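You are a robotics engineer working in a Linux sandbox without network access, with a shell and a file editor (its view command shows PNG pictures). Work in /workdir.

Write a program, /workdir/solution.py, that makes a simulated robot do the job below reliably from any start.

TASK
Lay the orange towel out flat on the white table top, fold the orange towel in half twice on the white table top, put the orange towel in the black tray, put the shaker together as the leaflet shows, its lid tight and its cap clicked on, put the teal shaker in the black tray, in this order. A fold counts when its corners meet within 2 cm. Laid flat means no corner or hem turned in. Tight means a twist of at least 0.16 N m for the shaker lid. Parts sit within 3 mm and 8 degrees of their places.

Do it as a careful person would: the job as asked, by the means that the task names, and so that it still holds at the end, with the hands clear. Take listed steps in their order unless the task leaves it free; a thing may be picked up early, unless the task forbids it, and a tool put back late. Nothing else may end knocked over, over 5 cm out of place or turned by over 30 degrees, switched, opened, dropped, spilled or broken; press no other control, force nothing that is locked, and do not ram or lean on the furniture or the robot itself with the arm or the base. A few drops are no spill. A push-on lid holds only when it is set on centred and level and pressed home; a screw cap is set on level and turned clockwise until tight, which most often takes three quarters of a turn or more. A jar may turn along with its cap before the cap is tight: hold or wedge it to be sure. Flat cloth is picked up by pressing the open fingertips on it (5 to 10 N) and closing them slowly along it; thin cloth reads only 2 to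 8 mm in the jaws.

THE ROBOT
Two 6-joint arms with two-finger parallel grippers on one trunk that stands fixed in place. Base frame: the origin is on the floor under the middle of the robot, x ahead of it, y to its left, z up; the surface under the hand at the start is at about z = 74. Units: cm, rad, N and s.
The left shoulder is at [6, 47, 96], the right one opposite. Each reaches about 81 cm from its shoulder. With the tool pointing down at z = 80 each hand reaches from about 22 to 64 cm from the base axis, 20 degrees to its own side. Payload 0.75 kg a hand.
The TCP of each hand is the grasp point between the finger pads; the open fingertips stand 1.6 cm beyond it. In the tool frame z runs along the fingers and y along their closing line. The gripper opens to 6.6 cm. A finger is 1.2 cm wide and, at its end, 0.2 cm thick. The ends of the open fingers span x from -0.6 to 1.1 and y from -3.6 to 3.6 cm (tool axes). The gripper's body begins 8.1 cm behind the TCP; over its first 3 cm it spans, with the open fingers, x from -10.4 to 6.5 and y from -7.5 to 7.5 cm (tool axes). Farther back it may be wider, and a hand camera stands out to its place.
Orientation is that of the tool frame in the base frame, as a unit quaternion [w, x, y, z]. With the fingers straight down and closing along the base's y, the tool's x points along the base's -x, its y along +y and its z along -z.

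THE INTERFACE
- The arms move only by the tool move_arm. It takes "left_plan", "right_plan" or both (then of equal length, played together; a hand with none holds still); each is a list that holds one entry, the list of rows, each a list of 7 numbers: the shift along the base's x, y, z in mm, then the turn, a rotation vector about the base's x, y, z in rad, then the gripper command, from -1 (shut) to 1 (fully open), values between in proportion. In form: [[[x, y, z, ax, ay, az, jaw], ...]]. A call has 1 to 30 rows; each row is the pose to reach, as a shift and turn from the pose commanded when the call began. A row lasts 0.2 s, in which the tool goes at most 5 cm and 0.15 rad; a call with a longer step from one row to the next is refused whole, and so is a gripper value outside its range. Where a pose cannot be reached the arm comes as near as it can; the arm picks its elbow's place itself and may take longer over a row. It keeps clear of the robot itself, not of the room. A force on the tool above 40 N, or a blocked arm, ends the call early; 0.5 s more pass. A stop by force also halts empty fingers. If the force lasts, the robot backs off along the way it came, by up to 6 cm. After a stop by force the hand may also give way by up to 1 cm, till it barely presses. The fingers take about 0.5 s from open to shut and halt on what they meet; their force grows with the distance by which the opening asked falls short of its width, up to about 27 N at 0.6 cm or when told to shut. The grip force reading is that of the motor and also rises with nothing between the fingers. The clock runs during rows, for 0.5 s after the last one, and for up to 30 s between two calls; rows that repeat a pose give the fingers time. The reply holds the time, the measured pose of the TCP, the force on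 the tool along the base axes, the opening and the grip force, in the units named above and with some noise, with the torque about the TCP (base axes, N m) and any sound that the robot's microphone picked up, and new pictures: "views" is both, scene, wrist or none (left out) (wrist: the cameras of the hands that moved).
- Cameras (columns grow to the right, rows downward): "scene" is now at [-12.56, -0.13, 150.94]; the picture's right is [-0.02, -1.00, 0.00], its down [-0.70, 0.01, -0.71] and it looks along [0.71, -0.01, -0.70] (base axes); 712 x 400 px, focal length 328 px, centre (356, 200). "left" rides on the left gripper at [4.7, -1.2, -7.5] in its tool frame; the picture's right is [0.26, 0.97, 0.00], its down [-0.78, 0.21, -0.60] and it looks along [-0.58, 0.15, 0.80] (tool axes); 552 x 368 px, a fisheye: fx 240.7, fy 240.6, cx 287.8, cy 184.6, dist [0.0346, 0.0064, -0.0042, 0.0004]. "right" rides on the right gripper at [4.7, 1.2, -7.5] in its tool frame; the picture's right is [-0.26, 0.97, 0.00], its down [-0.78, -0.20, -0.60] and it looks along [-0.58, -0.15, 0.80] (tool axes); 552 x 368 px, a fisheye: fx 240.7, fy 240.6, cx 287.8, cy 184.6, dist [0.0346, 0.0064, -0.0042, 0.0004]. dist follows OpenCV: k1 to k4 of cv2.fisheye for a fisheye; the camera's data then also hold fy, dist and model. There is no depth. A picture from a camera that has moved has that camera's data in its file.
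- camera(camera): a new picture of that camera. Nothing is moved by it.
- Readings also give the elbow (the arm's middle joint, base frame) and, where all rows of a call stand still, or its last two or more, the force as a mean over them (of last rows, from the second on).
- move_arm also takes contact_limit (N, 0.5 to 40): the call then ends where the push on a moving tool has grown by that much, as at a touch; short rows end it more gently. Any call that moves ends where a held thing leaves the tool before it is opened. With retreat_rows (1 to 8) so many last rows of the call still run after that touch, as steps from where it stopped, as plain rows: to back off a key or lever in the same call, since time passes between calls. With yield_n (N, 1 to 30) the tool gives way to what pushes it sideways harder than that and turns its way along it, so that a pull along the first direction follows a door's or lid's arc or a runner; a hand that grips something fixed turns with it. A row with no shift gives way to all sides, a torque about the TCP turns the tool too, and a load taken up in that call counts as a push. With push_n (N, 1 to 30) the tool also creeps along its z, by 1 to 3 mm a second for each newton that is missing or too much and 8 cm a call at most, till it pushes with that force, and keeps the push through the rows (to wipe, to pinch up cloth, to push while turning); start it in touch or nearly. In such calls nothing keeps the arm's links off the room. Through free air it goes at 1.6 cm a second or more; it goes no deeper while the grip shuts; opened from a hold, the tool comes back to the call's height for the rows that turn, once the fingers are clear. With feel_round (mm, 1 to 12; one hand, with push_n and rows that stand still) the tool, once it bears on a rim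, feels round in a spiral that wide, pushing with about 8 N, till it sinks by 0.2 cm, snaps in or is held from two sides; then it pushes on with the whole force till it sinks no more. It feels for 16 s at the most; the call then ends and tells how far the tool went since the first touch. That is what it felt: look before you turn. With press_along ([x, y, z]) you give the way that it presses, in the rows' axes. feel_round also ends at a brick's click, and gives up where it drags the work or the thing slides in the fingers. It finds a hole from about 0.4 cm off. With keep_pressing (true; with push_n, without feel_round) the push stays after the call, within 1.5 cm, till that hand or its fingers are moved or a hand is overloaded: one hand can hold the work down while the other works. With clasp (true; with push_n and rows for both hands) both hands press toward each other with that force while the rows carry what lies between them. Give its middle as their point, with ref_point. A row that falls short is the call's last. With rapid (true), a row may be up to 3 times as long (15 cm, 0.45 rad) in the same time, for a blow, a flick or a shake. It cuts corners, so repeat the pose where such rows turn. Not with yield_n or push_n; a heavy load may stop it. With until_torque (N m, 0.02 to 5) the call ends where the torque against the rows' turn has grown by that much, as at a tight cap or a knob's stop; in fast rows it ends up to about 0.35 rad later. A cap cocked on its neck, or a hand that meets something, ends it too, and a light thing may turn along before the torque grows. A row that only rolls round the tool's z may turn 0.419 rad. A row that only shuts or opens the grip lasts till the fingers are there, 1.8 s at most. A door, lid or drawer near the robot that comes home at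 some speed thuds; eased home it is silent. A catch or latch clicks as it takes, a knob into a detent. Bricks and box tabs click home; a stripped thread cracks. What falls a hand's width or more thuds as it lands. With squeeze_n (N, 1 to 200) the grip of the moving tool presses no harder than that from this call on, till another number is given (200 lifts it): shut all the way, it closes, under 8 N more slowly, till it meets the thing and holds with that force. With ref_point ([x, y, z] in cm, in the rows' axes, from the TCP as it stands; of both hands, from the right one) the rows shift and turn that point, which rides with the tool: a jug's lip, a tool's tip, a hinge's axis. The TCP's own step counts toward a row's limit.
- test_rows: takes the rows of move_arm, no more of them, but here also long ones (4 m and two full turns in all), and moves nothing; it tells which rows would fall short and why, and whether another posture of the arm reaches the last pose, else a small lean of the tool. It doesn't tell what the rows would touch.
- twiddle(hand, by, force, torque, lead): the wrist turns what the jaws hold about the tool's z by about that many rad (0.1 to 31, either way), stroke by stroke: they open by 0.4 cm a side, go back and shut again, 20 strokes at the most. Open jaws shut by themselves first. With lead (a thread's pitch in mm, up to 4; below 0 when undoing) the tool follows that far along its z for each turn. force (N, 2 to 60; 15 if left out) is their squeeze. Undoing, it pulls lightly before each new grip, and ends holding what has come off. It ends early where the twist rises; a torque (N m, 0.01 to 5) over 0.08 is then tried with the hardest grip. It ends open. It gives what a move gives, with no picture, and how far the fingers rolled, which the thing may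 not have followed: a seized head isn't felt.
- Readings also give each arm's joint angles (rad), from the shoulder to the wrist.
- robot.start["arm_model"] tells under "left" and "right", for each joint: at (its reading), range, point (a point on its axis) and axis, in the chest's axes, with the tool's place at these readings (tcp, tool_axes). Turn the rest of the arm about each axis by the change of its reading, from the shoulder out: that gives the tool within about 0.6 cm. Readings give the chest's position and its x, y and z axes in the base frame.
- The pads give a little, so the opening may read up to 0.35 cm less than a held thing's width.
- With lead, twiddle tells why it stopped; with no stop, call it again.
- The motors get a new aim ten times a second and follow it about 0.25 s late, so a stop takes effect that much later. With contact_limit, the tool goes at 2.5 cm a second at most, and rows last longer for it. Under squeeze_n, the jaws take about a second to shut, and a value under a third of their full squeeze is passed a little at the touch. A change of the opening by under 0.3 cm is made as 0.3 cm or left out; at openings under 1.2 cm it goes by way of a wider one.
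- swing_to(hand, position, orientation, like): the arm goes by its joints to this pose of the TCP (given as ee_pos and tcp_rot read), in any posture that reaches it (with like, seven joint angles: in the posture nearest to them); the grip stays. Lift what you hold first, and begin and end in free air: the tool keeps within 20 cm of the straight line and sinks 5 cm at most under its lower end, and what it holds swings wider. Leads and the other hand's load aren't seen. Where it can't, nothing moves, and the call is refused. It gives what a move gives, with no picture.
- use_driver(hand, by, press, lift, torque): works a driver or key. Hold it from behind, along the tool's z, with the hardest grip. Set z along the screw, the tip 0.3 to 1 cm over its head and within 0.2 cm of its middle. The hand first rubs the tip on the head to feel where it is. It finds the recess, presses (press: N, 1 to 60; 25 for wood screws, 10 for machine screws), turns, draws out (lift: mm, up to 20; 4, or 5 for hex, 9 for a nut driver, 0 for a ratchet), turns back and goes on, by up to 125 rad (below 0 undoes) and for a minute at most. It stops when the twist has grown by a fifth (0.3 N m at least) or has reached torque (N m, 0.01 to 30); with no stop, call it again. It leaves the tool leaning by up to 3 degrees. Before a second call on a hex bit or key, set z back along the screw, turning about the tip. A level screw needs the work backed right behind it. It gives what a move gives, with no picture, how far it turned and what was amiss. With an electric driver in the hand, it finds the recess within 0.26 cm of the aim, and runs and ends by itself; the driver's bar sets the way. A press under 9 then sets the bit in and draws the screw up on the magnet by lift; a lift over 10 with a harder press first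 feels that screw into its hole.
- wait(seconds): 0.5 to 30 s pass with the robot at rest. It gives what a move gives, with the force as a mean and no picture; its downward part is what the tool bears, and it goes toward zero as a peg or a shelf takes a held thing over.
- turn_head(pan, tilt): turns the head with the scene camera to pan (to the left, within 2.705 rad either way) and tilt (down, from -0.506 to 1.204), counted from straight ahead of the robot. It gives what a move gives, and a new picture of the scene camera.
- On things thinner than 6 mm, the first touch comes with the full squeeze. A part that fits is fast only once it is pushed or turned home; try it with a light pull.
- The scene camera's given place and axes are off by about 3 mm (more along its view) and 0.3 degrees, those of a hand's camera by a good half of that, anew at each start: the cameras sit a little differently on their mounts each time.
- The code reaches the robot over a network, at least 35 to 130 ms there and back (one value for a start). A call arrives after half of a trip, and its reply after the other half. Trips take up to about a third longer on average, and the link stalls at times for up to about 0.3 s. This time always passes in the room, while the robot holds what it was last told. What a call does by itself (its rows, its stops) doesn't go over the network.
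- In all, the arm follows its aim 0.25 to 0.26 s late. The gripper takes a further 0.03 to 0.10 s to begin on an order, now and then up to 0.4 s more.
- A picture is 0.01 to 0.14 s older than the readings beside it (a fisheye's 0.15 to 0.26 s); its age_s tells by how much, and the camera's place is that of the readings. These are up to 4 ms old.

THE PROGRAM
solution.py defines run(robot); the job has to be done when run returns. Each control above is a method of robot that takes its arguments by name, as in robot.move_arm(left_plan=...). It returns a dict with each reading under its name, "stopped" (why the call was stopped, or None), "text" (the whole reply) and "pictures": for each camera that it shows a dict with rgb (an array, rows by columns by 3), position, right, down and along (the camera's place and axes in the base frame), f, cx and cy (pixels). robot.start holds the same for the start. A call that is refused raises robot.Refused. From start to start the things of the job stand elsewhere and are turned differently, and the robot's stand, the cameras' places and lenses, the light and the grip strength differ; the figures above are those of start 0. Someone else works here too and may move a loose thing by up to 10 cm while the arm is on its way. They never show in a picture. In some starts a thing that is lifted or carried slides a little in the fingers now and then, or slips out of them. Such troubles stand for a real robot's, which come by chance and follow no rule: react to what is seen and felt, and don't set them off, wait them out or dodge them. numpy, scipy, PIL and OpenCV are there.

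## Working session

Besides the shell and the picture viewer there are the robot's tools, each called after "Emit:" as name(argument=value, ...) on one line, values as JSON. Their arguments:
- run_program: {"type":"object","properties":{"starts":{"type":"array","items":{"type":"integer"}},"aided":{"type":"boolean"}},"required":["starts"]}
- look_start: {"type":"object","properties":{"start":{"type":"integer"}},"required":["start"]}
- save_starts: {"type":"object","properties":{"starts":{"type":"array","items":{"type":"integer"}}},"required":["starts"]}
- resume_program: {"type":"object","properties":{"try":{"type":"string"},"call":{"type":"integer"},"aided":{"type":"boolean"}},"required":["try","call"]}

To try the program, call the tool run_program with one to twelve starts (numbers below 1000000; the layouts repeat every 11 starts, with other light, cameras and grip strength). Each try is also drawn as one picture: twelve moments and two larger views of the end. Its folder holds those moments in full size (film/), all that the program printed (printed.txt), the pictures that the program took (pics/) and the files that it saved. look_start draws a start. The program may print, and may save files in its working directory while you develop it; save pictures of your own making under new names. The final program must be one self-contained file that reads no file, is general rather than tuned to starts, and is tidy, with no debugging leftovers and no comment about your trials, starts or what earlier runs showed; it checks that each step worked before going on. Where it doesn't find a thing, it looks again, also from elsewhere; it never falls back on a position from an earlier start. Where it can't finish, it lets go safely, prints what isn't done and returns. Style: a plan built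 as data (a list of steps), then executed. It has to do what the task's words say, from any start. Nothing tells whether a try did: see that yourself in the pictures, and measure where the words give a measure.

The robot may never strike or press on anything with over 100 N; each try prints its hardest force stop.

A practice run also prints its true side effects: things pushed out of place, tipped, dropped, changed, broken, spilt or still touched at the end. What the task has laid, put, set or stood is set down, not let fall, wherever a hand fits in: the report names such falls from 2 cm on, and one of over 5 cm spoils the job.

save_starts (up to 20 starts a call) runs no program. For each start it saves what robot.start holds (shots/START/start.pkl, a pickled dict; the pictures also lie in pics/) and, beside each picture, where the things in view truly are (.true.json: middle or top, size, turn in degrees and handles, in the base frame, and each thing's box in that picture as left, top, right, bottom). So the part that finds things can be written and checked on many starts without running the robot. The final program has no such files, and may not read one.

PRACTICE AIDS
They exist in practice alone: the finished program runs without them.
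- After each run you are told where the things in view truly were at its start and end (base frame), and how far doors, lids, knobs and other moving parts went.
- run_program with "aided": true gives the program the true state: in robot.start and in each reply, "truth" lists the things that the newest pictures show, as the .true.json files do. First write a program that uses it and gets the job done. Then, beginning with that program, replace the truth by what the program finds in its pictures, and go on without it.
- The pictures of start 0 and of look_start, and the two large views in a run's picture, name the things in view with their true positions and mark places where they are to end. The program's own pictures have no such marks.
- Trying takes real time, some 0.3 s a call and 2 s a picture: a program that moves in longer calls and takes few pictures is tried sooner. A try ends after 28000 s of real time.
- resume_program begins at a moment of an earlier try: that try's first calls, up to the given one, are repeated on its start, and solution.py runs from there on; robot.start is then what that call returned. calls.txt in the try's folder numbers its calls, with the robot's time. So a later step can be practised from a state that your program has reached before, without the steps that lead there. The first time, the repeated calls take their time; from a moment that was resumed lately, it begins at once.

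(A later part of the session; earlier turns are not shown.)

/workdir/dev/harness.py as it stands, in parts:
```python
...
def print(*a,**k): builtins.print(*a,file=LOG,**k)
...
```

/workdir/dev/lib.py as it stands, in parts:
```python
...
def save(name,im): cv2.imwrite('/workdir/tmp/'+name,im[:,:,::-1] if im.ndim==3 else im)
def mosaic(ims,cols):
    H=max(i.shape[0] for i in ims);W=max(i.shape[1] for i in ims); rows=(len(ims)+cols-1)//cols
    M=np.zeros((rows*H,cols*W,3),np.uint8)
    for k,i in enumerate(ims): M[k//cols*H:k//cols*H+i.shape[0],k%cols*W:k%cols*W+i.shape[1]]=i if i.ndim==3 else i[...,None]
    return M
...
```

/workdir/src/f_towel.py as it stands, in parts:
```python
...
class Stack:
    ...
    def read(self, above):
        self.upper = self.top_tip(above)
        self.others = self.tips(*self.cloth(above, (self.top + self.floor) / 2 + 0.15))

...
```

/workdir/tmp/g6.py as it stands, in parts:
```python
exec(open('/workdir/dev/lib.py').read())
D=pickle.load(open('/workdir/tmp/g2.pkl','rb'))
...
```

Emit:
run_program(starts=[58,59,60,61,62,63,64,65,66,67,68,69])

```text
start 58: the program ran to its end; ended at 550 s after 384 calls; force stops 0; side effects: none; picture: runs/059_start58/film.png
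truly, at the start (base frame, cm): orange towel middle [62.2, 12.5, 76.7], its own corners [[65.8, 21.8, 74.3], [59.8, 7.2, 74.3], [56.1, -2.1, 74.3], [67.3, 22.3, 74.4]], 22% lying open; white table top top [59.5, -9.0, 74.0], turned -90.0 degrees; black tray top [50.7, -39.0, 74.4], turned -77.0 degrees; teal shaker middle [51.6, 17.8, 81.5], turned -91.0 degrees; whisk ball middle [35.8, 14.3, 75.8], turned -89.0 degrees; yellow strainer middle [30.7, 30.5, 75.1], turned -76.0 degrees; carry ring middle [43.5, 31.7, 74.4], turned 0.0 degrees; shaker lid middle [60.8, 25.7, 76.3], turned 56.0 degrees; spout cap middle [48.3, 24.9, 74.8], turned 82.0 degrees; orange seal cup middle [41.5, 57.3, 74.6], turned -90.0 degrees; black tray middle [50.7, -39.0, 75.4], turned -77.0 degrees; orange seal cup middle [41.5, 51.8, 74.6], turned -90.0 degrees; screw bonnet middle [52.5, 57.8, 74.8], turned 90.0 degrees; tap body middle [51.7, 90.8, 77.2], turned -90.0 degrees; valve stem middle [43.0, 96.8, 78.1], turned -90.0 degrees; screw bonnet middle [52.5, 50.8, 74.8], turned 90.0 degrees
truly, at the end (base frame, cm): orange towel middle [62.2, 12.5, 76.7], its own corners [[65.8, 21.7, 74.3], [59.8, 7.2, 74.3], [56.1, -2.1, 74.3], [67.3, 22.2, 74.3]], 22% lying open; white table top top [59.5, -9.0, 74.0], turned -90.0 degrees; black tray top [50.7, -39.0, 74.4], turned -77.0 degrees; teal shaker middle [60.6, 33.1, 81.5], turned -14.0 degrees; whisk ball middle [34.2, 35.8, 75.8], turned -18.0 degrees; yellow strainer middle [30.7, 30.5, 75.1], turned -76.0 degrees; carry ring middle [43.5, 31.7, 74.4], turned 0.0 degrees; shaker lid middle [53.4, 34.9, 76.3], turned 63.0 degrees; spout cap middle [42.3, 26.3, 74.8], turned 88.0 degrees; orange seal cup middle [41.5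, 51.8, 74.6], turned -90.0 degrees; orange seal cup middle [41.5, 57.3, 74.6], turned -90.0 degrees; blue tap lever middle [42.7, 44.8, 74.8], turned -90.0 degrees; folded blue t-shirt middle [44.5, -72.7, 79.2], turned -90.0 degrees; folded blue t-shirt middle [44.6, -73.2, 77.1], turned -89.0 degrees; folded blue t-shirt middle [44.5, -72.6, 75.0], turned -91.0 degrees; screw bonnet middle [52.5, 57.8, 74.8], turned 90.0 degrees
done: find the table, the tray and the parts
trouble: the hand cannot get at the cap
trouble: the hand cannot get at the cap
trouble: the hand cannot get at the cap
trouble: the hand cannot get at the cap
trouble: the hand cannot get at the cap
trouble: the hand cannot get at the cap
trouble: the hand cannot get at the cap
trouble: the hand cannot get at the cap
trouble: the hand cannot get at the cap
trouble: the hand cannot get at the cap
trouble: the hand cannot get at the cap
trouble: the hand cannot get at the cap
not done: clear a stretch of the table
not done: lay the towel out flat
not done: fold the towel lengthwise
not done: fold the towel crosswise
not done: put the towel in the tray
not done: stand the bottle within reach of both hands
not done: put the ball in its place
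not done: put the ring in its place
not done: put the strainer in its place
not done: put the lid in its place
not done: screw the lid tight
not done: put the cap in its place
not done: put the shaker in the tray

start 59: the program ran to its end; ended at 2910 s after 1380 calls; force stops 5, the hardest at 54 N; side effects: none; picture: runs/059_start59/film.png
truly, at the start (base frame, cm): orange towel middle [62.3, 12.7, 76.5], its own corners [[65.9, 21.6, 74.3], [59.9, 7.1, 74.3], [56.4, -2.1, 74.3], [67.5, 23.1, 74.3]], 23% lying open; white table top top [59.5, -9.0, 74.0], turned -90.0 degrees; black tray top [50.0, -40.0, 74.4], turned -104.0 degrees; teal shaker middle [51.1, 17.7, 81.5], turned -92.0 degrees; whisk ball middle [33.6, 19.8, 75.8], turned -63.0 degrees; yellow strainer middle [31.3, 27.2, 75.1], turned -84.0 degrees; carry ring middle [44.0, 32.9, 74.4], turned 14.0 degrees; shaker lid middle [56.1, 28.0, 76.3], turned 105.0 degrees; spout cap middle [41.4, 14.7, 74.8], turned 89.0 degrees; black tray middle [50.0, -40.0, 75.4], turned -104.0 degrees; blue tap lever middle [42.7, 44.7, 74.8], turned -90.0 degrees; white tap lever middle [51.7, 44.7, 74.8], turned -90.0 degrees
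truly, at the end (base frame, cm): orange towel middle [47.7, -40.6, 75.6], its own corners [[35.5, -43.2, 75.3], [35.4, -42.6, 75.8], [35.5, -43.2, 77.4], [35.5, -43.1, 74.7]], 26% lying open; white table top top [59.5, -9.0, 74.0], turned -90.0 degrees; black tray top [50.0, -40.0, 74.4], turned -104.0 degrees; teal shaker middle [38.3, 15.7, 76.9], turned -23.0 degrees; carry ring middle [41.5, 20.5, 77.4], turned -23.0 degrees; shaker lid middle [41.5, 23.5, 77.0], turned -103.0 degrees; spout cap middle [31.0, 34.1, 74.8], turned 163.0 degrees; orange seal cup middle [41.5, 57.3, 74.6], turned -90.0 degrees; orange seal cup middle [41.5, 51.8, 74.6], turned -90.0 degrees; blue tap lever middle [42.7, 44.7, 74.8], turned -90.0 degrees; folded blue t-shirt middle [44.5, -72.7, 79.2], turned -90.0 degrees; folded blue t-shirt middle [44.5, -73.2, 77.1], turned -89.0 degrees; folded blue t-shirt middle [44.5, -72.7, 75.0], turned -91.0 degrees; screw bonnet middle [52.5, 57.8, 74.8], turned 90.0 degrees; screw bonnet middle [52.5, 50.8, 74.8], turned 90.0 degrees; white tap lever middle [51.7, 44.7, 74.8], turned -90.0 degrees
done: find the table, the tray and the parts
done: clear a stretch of the table
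trouble: a hand with the towel did not get to its place
trouble: the towel slipped from the fingers
done: lay the towel out flat
done: fold the towel lengthwise
done: fold the towel crosswise
done: put the towel in the tray
done: stand the bottle within reach of both hands
done: put the ball in its place
done: put the ring in its place
done: put the strainer in its place
done: put the lid in its place
done: screw the lid tight
trouble: the cap does not click
trouble: the right hand does not get hold of the bottle
trouble: the right hand does not get hold of the bottle
trouble: the right hand does not get hold of the bottle
not done: put the cap in its place
not done: put the shaker in the tray

start 60: the program ran to its end; ended at 1328 s after 684 calls; force stops 1, the hardest at 40 N; side effects: none; picture: runs/059_start60/film.png
truly, at the start (base frame, cm): orange towel middle [62.4, 12.7, 76.5], its own corners [[65.9, 21.6, 74.3], [59.9, 7.1, 74.3], [56.5, -2.1, 74.3], [67.2, 23.3, 74.3]], 24% lying open; white table top top [59.5, -9.0, 74.0], turned -90.0 degrees; black tray top [53.4, -43.9, 74.4], turned -83.0 degrees; teal shaker middle [46.9, 9.5, 81.5], turned -69.0 degrees; whisk ball middle [31.6, 16.2, 75.8], turned -83.0 degrees; yellow strainer middle [30.2, 26.7, 75.1], turned -68.0 degrees; carry ring middle [50.7, 18.9, 74.4], turned -14.0 degrees; shaker lid middle [55.1, 28.3, 76.3], turned 77.0 degrees; spout cap middle [41.3, 24.6, 74.8], turned 93.0 degrees
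truly, at the end (base frame, cm): orange towel middle [51.5, -45.0, 75.6], its own corners [[42.1, -51.7, 75.2], [39.6, -51.9, 74.8], [39.7, -51.4, 76.8], [42.4, -51.7, 74.7]], 26% lying open; white table top top [59.5, -9.0, 74.0], turned -90.0 degrees; black tray top [53.4, -43.9, 74.4], turned -83.0 degrees; teal shaker middle [65.7, -35.3, 81.9], turned -72.0 degrees; carry ring middle [66.0, -36.4, 87.6], turned -74.0 degrees; shaker lid middle [65.7, -35.3, 90.4], turned 172.0 degrees; spout cap middle [65.7, -35.3, 92.3], turned 21.0 degrees; orange seal cup middle [41.5, 51.8, 74.6], turned -90.0 degrees; orange seal cup middle [41.5, 57.3, 74.6], turned -90.0 degrees; blue tap lever middle [42.7, 44.7, 74.8], turned -90.0 degrees; folded blue t-shirt middle [44.5, -72.7, 79.2], turned -90.0 degrees; folded blue t-shirt middle [44.5, -73.2, 77.1], turned -89.0 degrees; folded blue t-shirt middle [44.5, -72.7, 75.0], turned -91.0 degrees; screw bonnet middle [52.5, 57.8, 74.8], turned 90.0 degrees; screw bonnet middle [52.5, 50.8, 74.8], turned 90.0 degrees; white tap lever middle [51.7, 44.7, 74.8], turned -90.0 degrees
done: find the table, the tray and the parts
done: clear a stretch of the table
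done: lay the towel out flat
done: fold the towel lengthwise
done: fold the towel crosswise
done: put the towel in the tray
done: stand the bottle within reach of both hands
done: put the ball in its place
done: put the ring in its place
done: put the strainer in its place
done: put the lid in its place
done: screw the lid tight
done: put the cap in its place
done: put the shaker in the tray

start 61: the program ran to its end; ended at 1435 s after 754 calls; force stops 2, the hardest at 48 N; side effects: none; picture: runs/059_start61/film.png
truly, at the start (base frame, cm): orange towel middle [62.5, 12.7, 76.5], its own corners [[65.9, 21.7, 74.3], [59.9, 7.2, 74.3], [56.5, -2.1, 74.3], [67.2, 23.6, 74.3]], 24% lying open; white table top top [59.5, -9.0, 74.0], turned -90.0 degrees; black tray top [59.6, -39.9, 74.4], turned -86.0 degrees; teal shaker middle [50.9, 14.9, 81.5], turned -67.0 degrees; whisk ball middle [34.8, 9.5, 75.8], turned -126.0 degrees; yellow strainer middle [40.7, 34.3, 75.1], turned -69.0 degrees; carry ring middle [51.5, 25.1, 74.4], turned -1.0 degrees; shaker lid middle [63.4, 32.0, 76.3], turned 53.0 degrees; spout cap middle [42.3, 23.1, 74.8], turned 68.0 degrees; orange seal cup middle [41.5, 57.3, 74.6], turned -90.0 degrees; orange seal cup middle [41.5, 51.8, 74.6], turned -90.0 degrees; screw bonnet middle [52.5, 57.8, 74.8], turned 90.0 degrees; tap body middle [51.7, 90.8, 77.2], turned -90.0 degrees; valve stem middle [43.0, 96.8, 78.1], turned -90.0 degrees; screw bonnet middle [52.5, 50.8, 74.8], turned 90.0 degrees; blue tap lever middle [42.7, 44.8, 74.8], turned -90.0 degrees
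truly, at the end (base frame, cm): orange towel middle [56.7, -40.7, 75.6], its own corners [[46.2, -47.5, 74.8], [46.1, -47.6, 77.1], [45.6, -47.3, 76.2], [45.8, -47.4, 75.6]], 26% lying open; white table top top [59.5, -9.0, 74.0], turned -90.0 degrees; black tray top [59.6, -39.9, 74.4], turned -86.0 degrees; teal shaker middle [71.7, -32.8, 81.9], turned -118.0 degrees; carry ring middle [70.8, -33.6, 87.6], turned -136.0 degrees; shaker lid middle [71.7, -32.8, 90.4], turned 147.0 degrees; spout cap middle [71.7, -32.8, 92.3], turned -3.0 degrees; orange seal cup middle [41.5, 57.3, 74.6], turned -90.0 degrees; orange seal cup middle [41.5, 51.8, 74.6], turned -90.0 degrees; blue tap lever middle [42.7, 44.8, 74.8], turned -90.0 degrees; folded blue t-shirt middle [44.5, -72.7, 79.2], turned -90.0 degrees; folded blue t-shirt middle [44.6, -73.2, 77.1], turned -89.0 degrees; folded blue t-shirt middle [44.5, -72.6, 75.0], turned -91.0 degrees; screw bonnet middle [52.5, 57.8, 74.8], turned 90.0 degrees; screw bonnet middle [52.5, 50.8, 74.8], turned 90.0 degrees; white tap lever middle [51.7, 44.8, 74.8], turned -90.0 degrees
done: find the table, the tray and the parts
done: clear a stretch of the table
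done: lay the towel out flat
done: fold the towel lengthwise
done: fold the towel crosswise
done: put the towel in the tray
done: stand the bottle within reach of both hands
done: put the ball in its place
done: put the ring in its place
done: put the strainer in its place
done: put the lid in its place
done: screw the lid tight
done: put the cap in its place
done: put the shaker in the tray

start 62: the program ran to its end; ended at 1327 s after 706 calls; force stops 1, the hardest at 40 N; side effects: none; picture: runs/059_start62/film.png
truly, at the start (base frame, cm): orange towel middle [62.5, 12.7, 76.5], its own corners [[65.9, 21.6, 74.3], [59.9, 7.1, 74.3], [56.5, -2.1, 74.3], [67.2, 23.5, 74.3]], 24% lying open; white table top top [59.5, -9.0, 74.0], turned -90.0 degrees; black tray top [46.1, -43.7, 74.4], turned -97.0 degrees; teal shaker middle [37.5, 13.1, 81.5], turned -81.0 degrees; whisk ball middle [29.5, 18.0, 75.8], turned -103.0 degrees; yellow strainer middle [36.9, 27.5, 75.1], turned -66.0 degrees; carry ring middle [50.6, 32.4, 74.4], turned -37.0 degrees; shaker lid middle [65.0, 31.1, 76.3], turned 123.0 degrees; spout cap middle [53.6, 18.7, 74.8], turned 100.0 degrees; black tray middle [46.1, -43.7, 75.4], turned -97.0 degrees
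truly, at the end (base frame, cm): orange towel middle [43.8, -44.1, 75.6], its own corners [[31.5, -48.2, 75.4], [31.1, -48.3, 76.0], [32.3, -48.1, 76.5], [31.6, -48.5, 74.8]], 26% lying open; white table top top [59.5, -9.0, 74.0], turned -90.0 degrees; black tray top [46.1, -43.7, 74.4], turned -97.0 degrees; teal shaker middle [57.3, -51.3, 81.9], turned -122.0 degrees; carry ring middle [56.8, -52.3, 87.6], turned -118.0 degrees; shaker lid middle [57.3, -51.3, 90.4], turned -155.0 degrees; spout cap middle [57.3, -51.3, 92.3], turned 13.0 degrees; orange seal cup middle [41.5, 57.3, 74.6], turned -90.0 degrees; orange seal cup middle [41.5, 51.8, 74.6], turned -90.0 degrees; blue tap lever middle [42.7, 44.7, 74.8], turned -90.0 degrees; folded blue t-shirt middle [44.5, -72.7, 79.2], turned -90.0 degrees; folded blue t-shirt middle [44.5, -73.2, 77.1], turned -89.0 degrees; black tray middle [46.1, -43.7, 75.4], turned -97.0 degrees; screw bonnet middle [52.5, 57.8, 74.8], turned 90.0 degrees; screw bonnet middle [52.5, 50.8, 74.8], turned 90.0 degrees; folded blue t-shirt middle [44.5, -72.7, 75.0], turned -91.0 degrees
done: find the table, the tray and the parts
done: clear a stretch of the table
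done: lay the towel out flat
done: fold the towel lengthwise
done: fold the towel crosswise
done: put the towel in the tray
done: stand the bottle within reach of both hands
done: put the ball in its place
done: put the ring in its place
done: put the strainer in its place
done: put the lid in its place
done: screw the lid tight
done: put the cap in its place
done: put the shaker in the tray

start 63: the program ran to its end; ended at 1820 s after 898 calls; force stops 1, the hardest at 40 N; side effects: none; picture: runs/059_start63/film.png
truly, at the start (base frame, cm): orange towel middle [62.3, 12.7, 76.5], its own corners [[65.9, 21.6, 74.3], [59.9, 7.1, 74.3], [56.4, -2.1, 74.3], [67.7, 22.7, 74.3]], 23% lying open; white table top top [59.5, -9.0, 74.0], turned -90.0 degrees; black tray top [46.0, -38.6, 74.4], turned -83.0 degrees; teal shaker middle [50.2, 12.2, 81.5], turned -94.0 degrees; whisk ball middle [33.1, 11.9, 75.8], turned -61.0 degrees; yellow strainer middle [34.8, 28.4, 75.1], turned -75.0 degrees; carry ring middle [45.8, 30.5, 74.4], turned -28.0 degrees; shaker lid middle [57.3, 29.5, 76.3], turned 76.0 degrees; spout cap middle [46.1, 18.9, 74.8], turned 68.0 degrees; black tray middle [46.0, -38.6, 75.4], turned -83.0 degrees; blue tap lever middle [42.7, 44.7, 74.8], turned -90.0 degrees
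truly, at the end (base frame, cm): orange towel middle [44.2, -39.5, 75.6], its own corners [[33.0, -45.8, 75.4], [32.9, -45.9, 76.0], [33.9, -46.4, 76.8], [33.2, -46.2, 74.9]], 27% lying open; white table top top [59.5, -9.0, 74.0], turned -90.0 degrees; black tray top [46.0, -38.6, 74.4], turned -83.0 degrees; teal shaker middle [59.9, -44.3, 81.9], turned -107.0 degrees; carry ring middle [59.8, -45.5, 87.6], turned -98.0 degrees; shaker lid middle [59.9, -44.3, 90.4], turned 169.0 degrees; spout cap middle [59.9, -44.3, 92.3], turned -109.0 degrees; orange seal cup middle [41.5, 57.3, 74.6], turned -90.0 degrees; orange seal cup middle [41.5, 51.8, 74.6], turned -90.0 degrees; blue tap lever middle [42.7, 44.7, 74.8], turned -90.0 degrees; folded blue t-shirt middle [44.5, -72.7, 79.2], turned -90.0 degrees; folded blue t-shirt middle [44.5, -73.2, 77.1], turned -89.0 degrees; folded blue t-shirt middle [44.5, -72.7, 75.0], turned -91.0 degrees; black tray middle [46.0, -38.6, 75.4], turned -83.0 degrees; screw bonnet middle [52.5, 57.8, 74.8], turned 90.0 degrees; screw bonnet middle [52.5, 50.8, 74.8], turned 90.0 degrees
done: find the table, the tray and the parts
done: clear a stretch of the table
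done: lay the towel out flat
done: fold the towel lengthwise
done: clear a stretch of the table
done: lay the towel out flat
done: fold the towel lengthwise
done: fold the towel crosswise
done: put the towel in the tray
done: stand the bottle within reach of both hands
done: put the ball in its place
done: put the ring in its place
done: put the strainer in its place
done: put the lid in its place
done: screw the lid tight
done: put the cap in its place
done: put the shaker in the tray

start 64: the program ran to its end; ended at 1344 s after 715 calls; force stops 1, the hardest at 40 N; side effects: none; picture: runs/059_start64/film.png
truly, at the start (base frame, cm): orange towel middle [62.2, 12.7, 76.7], its own corners [[65.9, 21.6, 74.3], [59.9, 7.1, 74.3], [56.4, -2.1, 74.3], [68.5, 22.0, 78.6]], 22% lying open; white table top top [59.5, -9.0, 74.0], turned -90.0 degrees; black tray top [47.0, -41.1, 74.4], turned -92.0 degrees; teal shaker middle [50.3, 18.1, 81.5], turned -95.0 degrees; whisk ball middle [38.1, 11.6, 75.8], turned -92.0 degrees; yellow strainer middle [30.5, 17.2, 75.1], turned -126.0 degrees; carry ring middle [45.1, 33.6, 74.4], turned 1.0 degrees; shaker lid middle [59.2, 30.8, 76.3], turned 54.0 degrees; spout cap middle [39.6, 22.5, 74.8], turned 93.0 degrees; black tray middle [47.0, -41.1, 75.4], turned -92.0 degrees
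truly, at the end (base frame, cm): orange towel middle [44.3, -41.9, 75.6], its own corners [[32.8, -46.8, 75.2], [32.4, -46.9, 75.8], [32.7, -46.8, 77.3], [33.2, -46.6, 74.7]], 26% lying open; white table top top [59.5, -9.0, 74.0], turned -90.0 degrees; black tray top [47.0, -41.1, 74.4], turned -92.0 degrees; teal shaker middle [59.2, -48.0, 81.9], turned -101.0 degrees; carry ring middle [59.0, -49.1, 87.6], turned -101.0 degrees; shaker lid middle [59.2, -48.0, 90.4], turned 142.0 degrees; spout cap middle [59.2, -48.0, 92.3], turned -15.0 degrees; orange seal cup middle [41.5, 57.3, 74.6], turned -90.0 degrees; orange seal cup middle [41.5, 51.8, 74.6], turned -90.0 degrees; folded blue t-shirt middle [44.5, -72.7, 79.2], turned -90.0 degrees; blue tap lever middle [42.7, 44.7, 74.8], turned -90.0 degrees; folded blue t-shirt middle [44.5, -73.2, 77.1], turned -89.0 degrees; black tray middle [47.0, -41.1, 75.4], turned -92.0 degrees; folded blue t-shirt middle [44.5, -72.7, 75.0], turned -91.0 degrees; screw bonnet middle [52.5, 57.8, 74.8], turned 90.0 degrees; screw bonnet middle [52.5, 50.8, 74.8], turned 90.0 degrees
done: find the table, the tray and the parts
done: clear a stretch of the table
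done: lay the towel out flat
done: fold the towel lengthwise
done: fold the towel crosswise
done: put the towel in the tray
done: stand the bottle within reach of both hands
done: put the ball in its place
done: put the ring in its place
done: put the strainer in its place
done: put the lid in its place
done: screw the lid tight
done: put the cap in its place
done: put the shaker in the tray

start 65: the program ran to its end; ended at 1310 s after 694 calls; force stops 1, the hardest at 40 N; side effects: none; picture: runs/059_start65/film.png
truly, at the start (base frame, cm): orange towel middle [62.5, 12.7, 76.5], its own corners [[65.9, 21.6, 74.3], [59.9, 7.1, 74.3], [56.5, -2.1, 74.3], [67.2, 23.5, 74.3]], 24% lying open; white table top top [59.5, -9.0, 74.0], turned -90.0 degrees; black tray top [49.9, -41.2, 74.4], turned -97.0 degrees; teal shaker middle [44.3, 12.9, 81.5], turned -69.0 degrees; whisk ball middle [36.9, 22.1, 75.8], turned -103.0 degrees; yellow strainer middle [44.3, 30.7, 75.1], turned -95.0 degrees; carry ring middle [53.5, 25.0, 74.4], turned -10.0 degrees; shaker lid middle [65.9, 32.3, 76.3], turned 58.0 degrees; spout cap middle [32.7, 11.9, 74.8], turned 91.0 degrees; orange seal cup middle [41.5, 57.3, 74.6], turned -90.0 degrees; coil spring middle [46.5, 57.2, 74.7], turned -90.0 degrees; orange seal cup middle [41.5, 51.8, 74.6], turned -90.0 degrees; screw bonnet middle [52.5, 57.8, 74.8], turned 90.0 degrees; coil spring middle [46.5, 51.7, 74.7], turned -90.0 degrees; tap body middle [51.8, 90.8, 77.2], turned -90.0 degrees; valve stem middle [43.0, 96.7, 78.1], turned -90.0 degrees
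truly, at the end (base frame, cm): orange towel middle [47.2, -41.5, 75.6], its own corners [[35.4, -46.0, 75.4], [35.6, -45.5, 75.9], [35.4, -45.5, 77.3], [35.5, -45.9, 74.8]], 26% lying open; white table top top [59.5, -9.0, 74.0], turned -90.0 degrees; black tray top [49.9, -41.2, 74.4], turned -97.0 degrees; teal shaker middle [61.5, -48.4, 81.9], turned -84.0 degrees; carry ring middle [61.5, -49.6, 87.6], turned -87.0 degrees; shaker lid middle [61.5, -48.4, 90.4], turned 142.0 degrees; spout cap middle [61.5, -48.4, 92.3], turned 89.0 degrees; orange seal cup middle [41.5, 57.3, 74.6], turned -90.0 degrees; orange seal cup middle [41.5, 51.8, 74.6], turned -90.0 degrees; blue tap lever middle [42.7, 44.7, 74.8], turned -90.0 degrees; folded blue t-shirt middle [44.5, -72.7, 79.2], turned -90.0 degrees; folded blue t-shirt middle [44.5, -73.2, 77.1], turned -89.0 degrees; screw bonnet middle [52.5, 57.8, 74.8], turned 90.0 degrees; folded blue t-shirt middle [44.5, -72.7, 75.0], turned -91.0 degrees; screw bonnet middle [52.5, 50.8, 74.8], turned 90.0 degrees; white tap lever middle [51.7, 44.7, 74.8], turned -90.0 degrees
done: find the table, the tray and the parts
done: clear a stretch of the table
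done: lay the towel out flat
done: fold the towel lengthwise
done: fold the towel crosswise
done: put the towel in the tray
done: stand the bottle within reach of both hands
done: put the ball in its place
done: put the ring in its place
done: put the strainer in its place
done: put the lid in its place
done: screw the lid tight
done: put the cap in its place
done: put the shaker in the tray

start 66: the program ran to its end; ended at 1967 s after 989 calls; force stops 3, the hardest at 46 N; side effects: none; picture: runs/059_start66/film.png
truly, at the start (base frame, cm): orange towel middle [62.5, 12.7, 76.5], its own corners [[65.9, 21.6, 74.3], [59.9, 7.1, 74.3], [56.5, -2.1, 74.3], [67.2, 23.5, 74.3]], 24% lying open; white table top top [59.5, -9.0, 74.0], turned -90.0 degrees; black tray top [52.1, -42.5, 74.4], turned -99.0 degrees; teal shaker middle [49.6, 15.8, 81.5], turned -106.0 degrees; whisk ball middle [41.0, 9.6, 75.8], turned -88.0 degrees; yellow strainer middle [34.0, 34.8, 75.1], turned -79.0 degrees; carry ring middle [44.3, 30.1, 74.4], turned 16.0 degrees; shaker lid middle [54.9, 27.5, 76.3], turned 87.0 degrees; spout cap middle [35.7, 11.7, 74.8], turned 89.0 degrees; blue tap lever middle [42.7, 44.7, 74.8], turned -90.0 degrees; black tray middle [52.1, -42.5, 75.4], turned -99.0 degrees
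truly, at the end (base frame, cm): orange towel middle [48.2, -43.3, 75.7], its own corners [[36.1, -45.3, 74.7], [36.1, -45.3, 77.5], [36.1, -44.7, 76.9], [35.7, -44.4, 75.7]], 27% lying open; white table top top [59.5, -9.0, 74.0], turned -90.0 degrees; black tray top [52.1, -42.5, 74.4], turned -99.0 degrees; teal shaker middle [66.0, -38.9, 81.9], turned -110.0 degrees; carry ring middle [65.8, -40.0, 87.6], turned -103.0 degrees; shaker lid middle [66.0, -38.9, 90.4], turned 168.0 degrees; spout cap middle [66.0, -38.9, 92.3], turned -55.0 degrees; orange seal cup middle [41.5, 57.3, 74.6], turned -90.0 degrees; orange seal cup middle [41.5, 51.8, 74.6], turned -90.0 degrees; folded blue t-shirt middle [44.5, -72.7, 79.2], turned -90.0 degrees; blue tap lever middle [42.7, 44.7, 74.8], turned -90.0 degrees; folded blue t-shirt middle [44.5, -73.2, 77.1], turned -89.0 degrees; folded blue t-shirt middle [44.5, -72.7, 75.0], turned -91.0 degrees; screw bonnet middle [52.5, 57.8, 74.8], turned 90.0 degrees; screw bonnet middle [52.5, 50.8, 74.8], turned 90.0 degrees; white tap lever middle [51.7, 44.7, 74.8], turned -90.0 degrees
done: find the table, the tray and the parts
trouble: the bottle slipped from the fingers
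done: clear a stretch of the table
done: lay the towel out flat
done: fold the towel lengthwise
done: clear a stretch of the table
done: lay the towel out flat
done: fold the towel lengthwise
done: fold the towel crosswise
done: put the towel in the tray
done: stand the bottle within reach of both hands
done: put the ball in its place
done: put the ring in its place
done: put the strainer in its place
done: put the lid in its place
done: screw the lid tight
done: put the cap in its place
done: put the shaker in the tray

start 67: the program ran to its end; ended at 1946 s after 973 calls; force stops 1, the hardest at 44 N; side effects: none; picture: runs/059_start67/film.png
truly, at the start (base frame, cm): orange towel middle [62.4, 12.2, 76.4], its own corners [[65.6, 22.9, 74.3], [59.7, 7.6, 74.3], [52.9, -2.4, 74.3], [67.5, 23.6, 78.5]], 29% lying open; white table top top [59.5, -9.0, 74.0], turned -90.0 degrees; black tray top [50.9, -41.2, 74.4], turned -83.0 degrees; teal shaker middle [37.6, 13.9, 81.5], turned -70.0 degrees; whisk ball middle [44.9, 15.8, 75.8], turned -97.0 degrees; yellow strainer middle [29.0, 27.5, 75.1], turned -95.0 degrees; carry ring middle [44.7, 30.0, 74.4], turned 34.0 degrees; shaker lid middle [55.2, 30.7, 76.3], turned 71.0 degrees; spout cap middle [53.3, 20.9, 74.8], turned 96.0 degrees; black tray middle [50.9, -41.2, 75.4], turned -83.0 degrees
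truly, at the end (base frame, cm): orange towel middle [48.8, -42.7, 75.6], its own corners [[37.5, -47.7, 76.0], [37.5, -48.6, 75.3], [37.5, -48.6, 74.7], [38.3, -48.6, 77.8]], 26% lying open; white table top top [59.5, -9.0, 74.0], turned -90.0 degrees; black tray top [51.0, -41.2, 74.4], turned -83.0 degrees; teal shaker middle [63.6, -33.0, 81.9], turned -93.0 degrees; carry ring middle [63.6, -34.2, 87.6], turned -92.0 degrees; shaker lid middle [63.6, -33.0, 90.4], turned 155.0 degrees; spout cap middle [63.6, -33.0, 92.3], turned -5.0 degrees; orange seal cup middle [41.5, 57.3, 74.6], turned -90.0 degrees; orange seal cup middle [41.5, 51.8, 74.6], turned -90.0 degrees; blue tap lever middle [42.7, 44.7, 74.8], turned -90.0 degrees; folded blue t-shirt middle [44.5, -72.7, 79.2], turned -90.0 degrees; folded blue t-shirt middle [44.5, -73.2, 77.1], turned -89.0 degrees; folded blue t-shirt middle [44.5, -72.7, 75.0], turned -91.0 degrees; screw bonnet middle [52.5, 57.8, 74.8], turned 90.0 degrees; screw bonnet middle [52.5, 50.8, 74.8], turned 90.0 degrees; white tap lever middle [51.7, 44.7, 74.8], turned -90.0 degrees
done: find the table, the tray and the parts
done: clear a stretch of the table
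done: lay the towel out flat
done: clear a stretch of the table
trouble: the hands do not hold a long hem
done: lay the towel out flat
done: fold the towel lengthwise
done: fold the towel crosswise
done: put the towel in the tray
done: stand the bottle within reach of both hands
done: put the ball in its place
done: put the ring in its place
done: put the strainer in its place
done: put the lid in its place
done: screw the lid tight
done: put the cap in its place
done: put the shaker in the tray

start 68: the program ran to its end; ended at 1323 s after 720 calls; force stops 0; side effects: none; picture: runs/059_start68/film.png
truly, at the start (base frame, cm): orange towel middle [62.3, 12.7, 76.6], its own corners [[65.9, 21.6, 74.3], [59.9, 7.1, 74.3], [56.5, -2.1, 74.3], [67.8, 22.6, 75.3]], 23% lying open; white table top top [59.5, -9.0, 74.0], turned -90.0 degrees; black tray top [56.2, -45.7, 74.4], turned -88.0 degrees; teal shaker middle [47.0, 10.4, 81.5], turned -54.0 degrees; whisk ball middle [38.8, 8.2, 75.8], turned -98.0 degrees; yellow strainer middle [35.0, 29.1, 75.1], turned -82.0 degrees; carry ring middle [47.4, 30.8, 74.4], turned 14.0 degrees; shaker lid middle [60.6, 28.3, 76.3], turned 106.0 degrees; spout cap middle [44.4, 18.6, 74.8], turned 104.0 degrees; blue tap lever middle [42.7, 44.7, 74.8], turned -90.0 degrees
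truly, at the end (base frame, cm): orange towel middle [54.2, -45.8, 75.6], its own corners [[43.5, -51.8, 75.2], [42.7, -51.3, 75.5], [43.6, -52.1, 76.7], [43.3, -51.3, 74.7]], 26% lying open; white table top top [59.5, -9.0, 74.0], turned -90.0 degrees; black tray top [56.2, -45.7, 74.4], turned -88.0 degrees; teal shaker middle [70.0, -45.3, 81.9], turned -66.0 degrees; carry ring middle [70.5, -46.4, 87.6], turned -65.0 degrees; shaker lid middle [70.0, -45.3, 90.4], turned -173.0 degrees; spout cap middle [70.0, -45.3, 92.3], turned 88.0 degrees; orange seal cup middle [41.5, 57.3, 74.6], turned -90.0 degrees; orange seal cup middle [41.5, 51.8, 74.6], turned -90.0 degrees; folded blue t-shirt middle [44.5, -72.7, 79.2], turned -90.0 degrees; blue tap lever middle [42.7, 44.7, 74.8], turned -90.0 degrees; folded blue t-shirt middle [44.5, -73.2, 77.1], turned -89.0 degrees; folded blue t-shirt middle [44.5, -72.7, 75.0], turned -91.0 degrees; screw bonnet middle [52.5, 57.8, 74.8], turned 90.0 degrees; screw bonnet middle [52.5, 50.8, 74.8], turned 90.0 degrees; white tap lever middle [51.7, 44.7, 74.8], turned -90.0 degrees
done: find the table, the tray and the parts
done: clear a stretch of the table
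done: lay the towel out flat
done: fold the towel lengthwise
done: fold the towel crosswise
done: put the towel in the tray
done: stand the bottle within reach of both hands
done: put the ball in its place
done: put the ring in its place
done: put the strainer in its place
done: put the lid in its place
done: screw the lid tight
done: put the cap in its place
done: put the shaker in the tray

start 69: the program ran to its end; ended at 3671 s after 1616 calls; force stops 7, the hardest at 52 N; side effects: none; picture: runs/059_start69/film.png
truly, at the start (base frame, cm): orange towel middle [62.2, 12.5, 76.7], its own corners [[65.8, 21.8, 74.3], [59.8, 7.1, 74.3], [56.1, -2.1, 74.3], [67.3, 22.3, 74.4]], 22% lying open; white table top top [59.5, -9.0, 74.0], turned -90.0 degrees; black tray top [50.7, -39.1, 74.4], turned -77.0 degrees; teal shaker middle [51.6, 17.8, 81.5], turned -91.0 degrees; whisk ball middle [35.8, 14.2, 75.8], turned -89.0 degrees; yellow strainer middle [30.7, 30.5, 75.1], turned -76.0 degrees; carry ring middle [43.5, 31.6, 74.4], turned 0.0 degrees; shaker lid middle [60.8, 25.7, 76.3], turned 56.0 degrees; spout cap middle [48.4, 24.9, 74.8], turned 82.0 degrees; black tray middle [50.7, -39.1, 75.4], turned -77.0 degrees
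truly, at the end (base frame, cm): orange towel middle [43.4, 1.9, 74.3], its own corners [[57.1, 20.3, 75.4], [58.2, -20.2, 74.7], [28.5, -19.4, 74.9], [28.9, 24.5, 74.3]], 97% lying open; white table top top [59.5, -9.0, 74.0], turned -90.0 degrees; black tray top [50.7, -39.1, 74.4], turned -77.0 degrees; teal shaker middle [62.0, 34.6, 81.5], turned -160.0 degrees; whisk ball middle [34.1, 35.6, 75.8], turned -33.0 degrees; yellow strainer middle [36.6, 32.1, 75.1], turned -38.0 degrees; carry ring middle [43.5, 31.7, 74.4], turned 1.0 degrees; shaker lid middle [53.8, 34.6, 76.3], turned 62.0 degrees; spout cap middle [27.8, 36.3, 74.8], turned 112.0 degrees; orange seal cup middle [41.5, 51.8, 74.6], turned -90.0 degrees; orange seal cup middle [41.5, 57.3, 74.6], turned -90.0 degrees; blue tap lever middle [42.7, 44.7, 74.8], turned -90.0 degrees; folded blue t-shirt middle [44.5, -72.7, 79.2], turned -90.0 degrees; folded blue t-shirt middle [44.5, -73.2, 77.1], turned -89.0 degrees; folded blue t-shirt middle [44.5, -72.7, 75.0], turned -91.0 degrees; screw bonnet middle [52.5, 57.8, 74.8], turned 90.0 degrees
done: find the table, the tray and the parts
done: clear a stretch of the table
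done: lay the towel out flat
done: fold the towel lengthwise
done: clear a stretch of the table
trouble: the towel slipped from the fingers
done: lay the towel out flat
done: clear a stretch of the table
trouble: no opposite corners of the towel came to hand
trouble: the hands do not hold a long hem
trouble: the hands do not hold a long hem
not done: lay the towel out flat
not done: fold the towel lengthwise
not done: fold the towel crosswise
not done: put the towel in the tray
not done: stand the bottle within reach of both hands
not done: put the ball in its place
not done: put the ring in its place
not done: put the strainer in its place
not done: put the lid in its place
not done: screw the lid tight
not done: put the cap in its place
not done: put the shaker in the tray
```

```bash
cd /workdir; cat > tmp/h1.py <<'E'
exec(open('/workdir/dev/lib.py').read())
import sys,os
run,lo,hi,cam,cols,sc=sys.argv[1],int(sys.argv[2]),int(sys.argv[3]),sys.argv[4],int(sys.argv[5]),float(sys.argv[6])
ims=[]
for f in sorted(glob.glob('/workdir/runs/%s/pics/*.png'%run),key=lambda f:int(os.path.basename(f).split('_')[0])):
    n,c=os.path.basename(f)[:-4].split('_')[:2]
    if lo<=int(n)<=hi and c[0] in cam:
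        im=cv2.imread(f)[:,:,::-1]
        if c=='scene': im=im[60:330,140:600]
        im=cv2.resize(im,None,fx=sc,fy=sc,interpolation=cv2.INTER_AREA).copy(); cv2.putText(im,n+c[0],(2,14),0,.5,(255,0,0),1); ims.append(im)
save('h1.png',mosaic(ims,cols)); print(len(ims))
E
ls runs/059_start59/pics | tail -60 | grep png | tr '\n' ' '; ls runs/059_start59; sed -n '1,3p' runs/059_start59/calls.txt; python3 tmp/h1.py 059_start59 1180 1380 lrs 8 0.42
```

```text
842_scene.png 845_left.png 848_right.png 852_scene.png 862_scene.png 864_right.png 873_scene.png 876_scene.png 878_scene.png 884_scene.png 887_right.png 900_scene.png 903_right.png 906_scene.png 908_right.png 914_scene.png 922_scene.png 930_scene.png 933_right.png 946_scene.png 949_right.png 952_scene.png 953_scene.png 955_left.png 959_left.png 974_left.png 977_scene.png 979_left.png 983_left.png 998_left.png calls.txt
film
film.png
pics
printed.txt
solution.py
1 3.8 s move_arm
2 4.9 s turn_head
3 8.0 s move_arm
18
```

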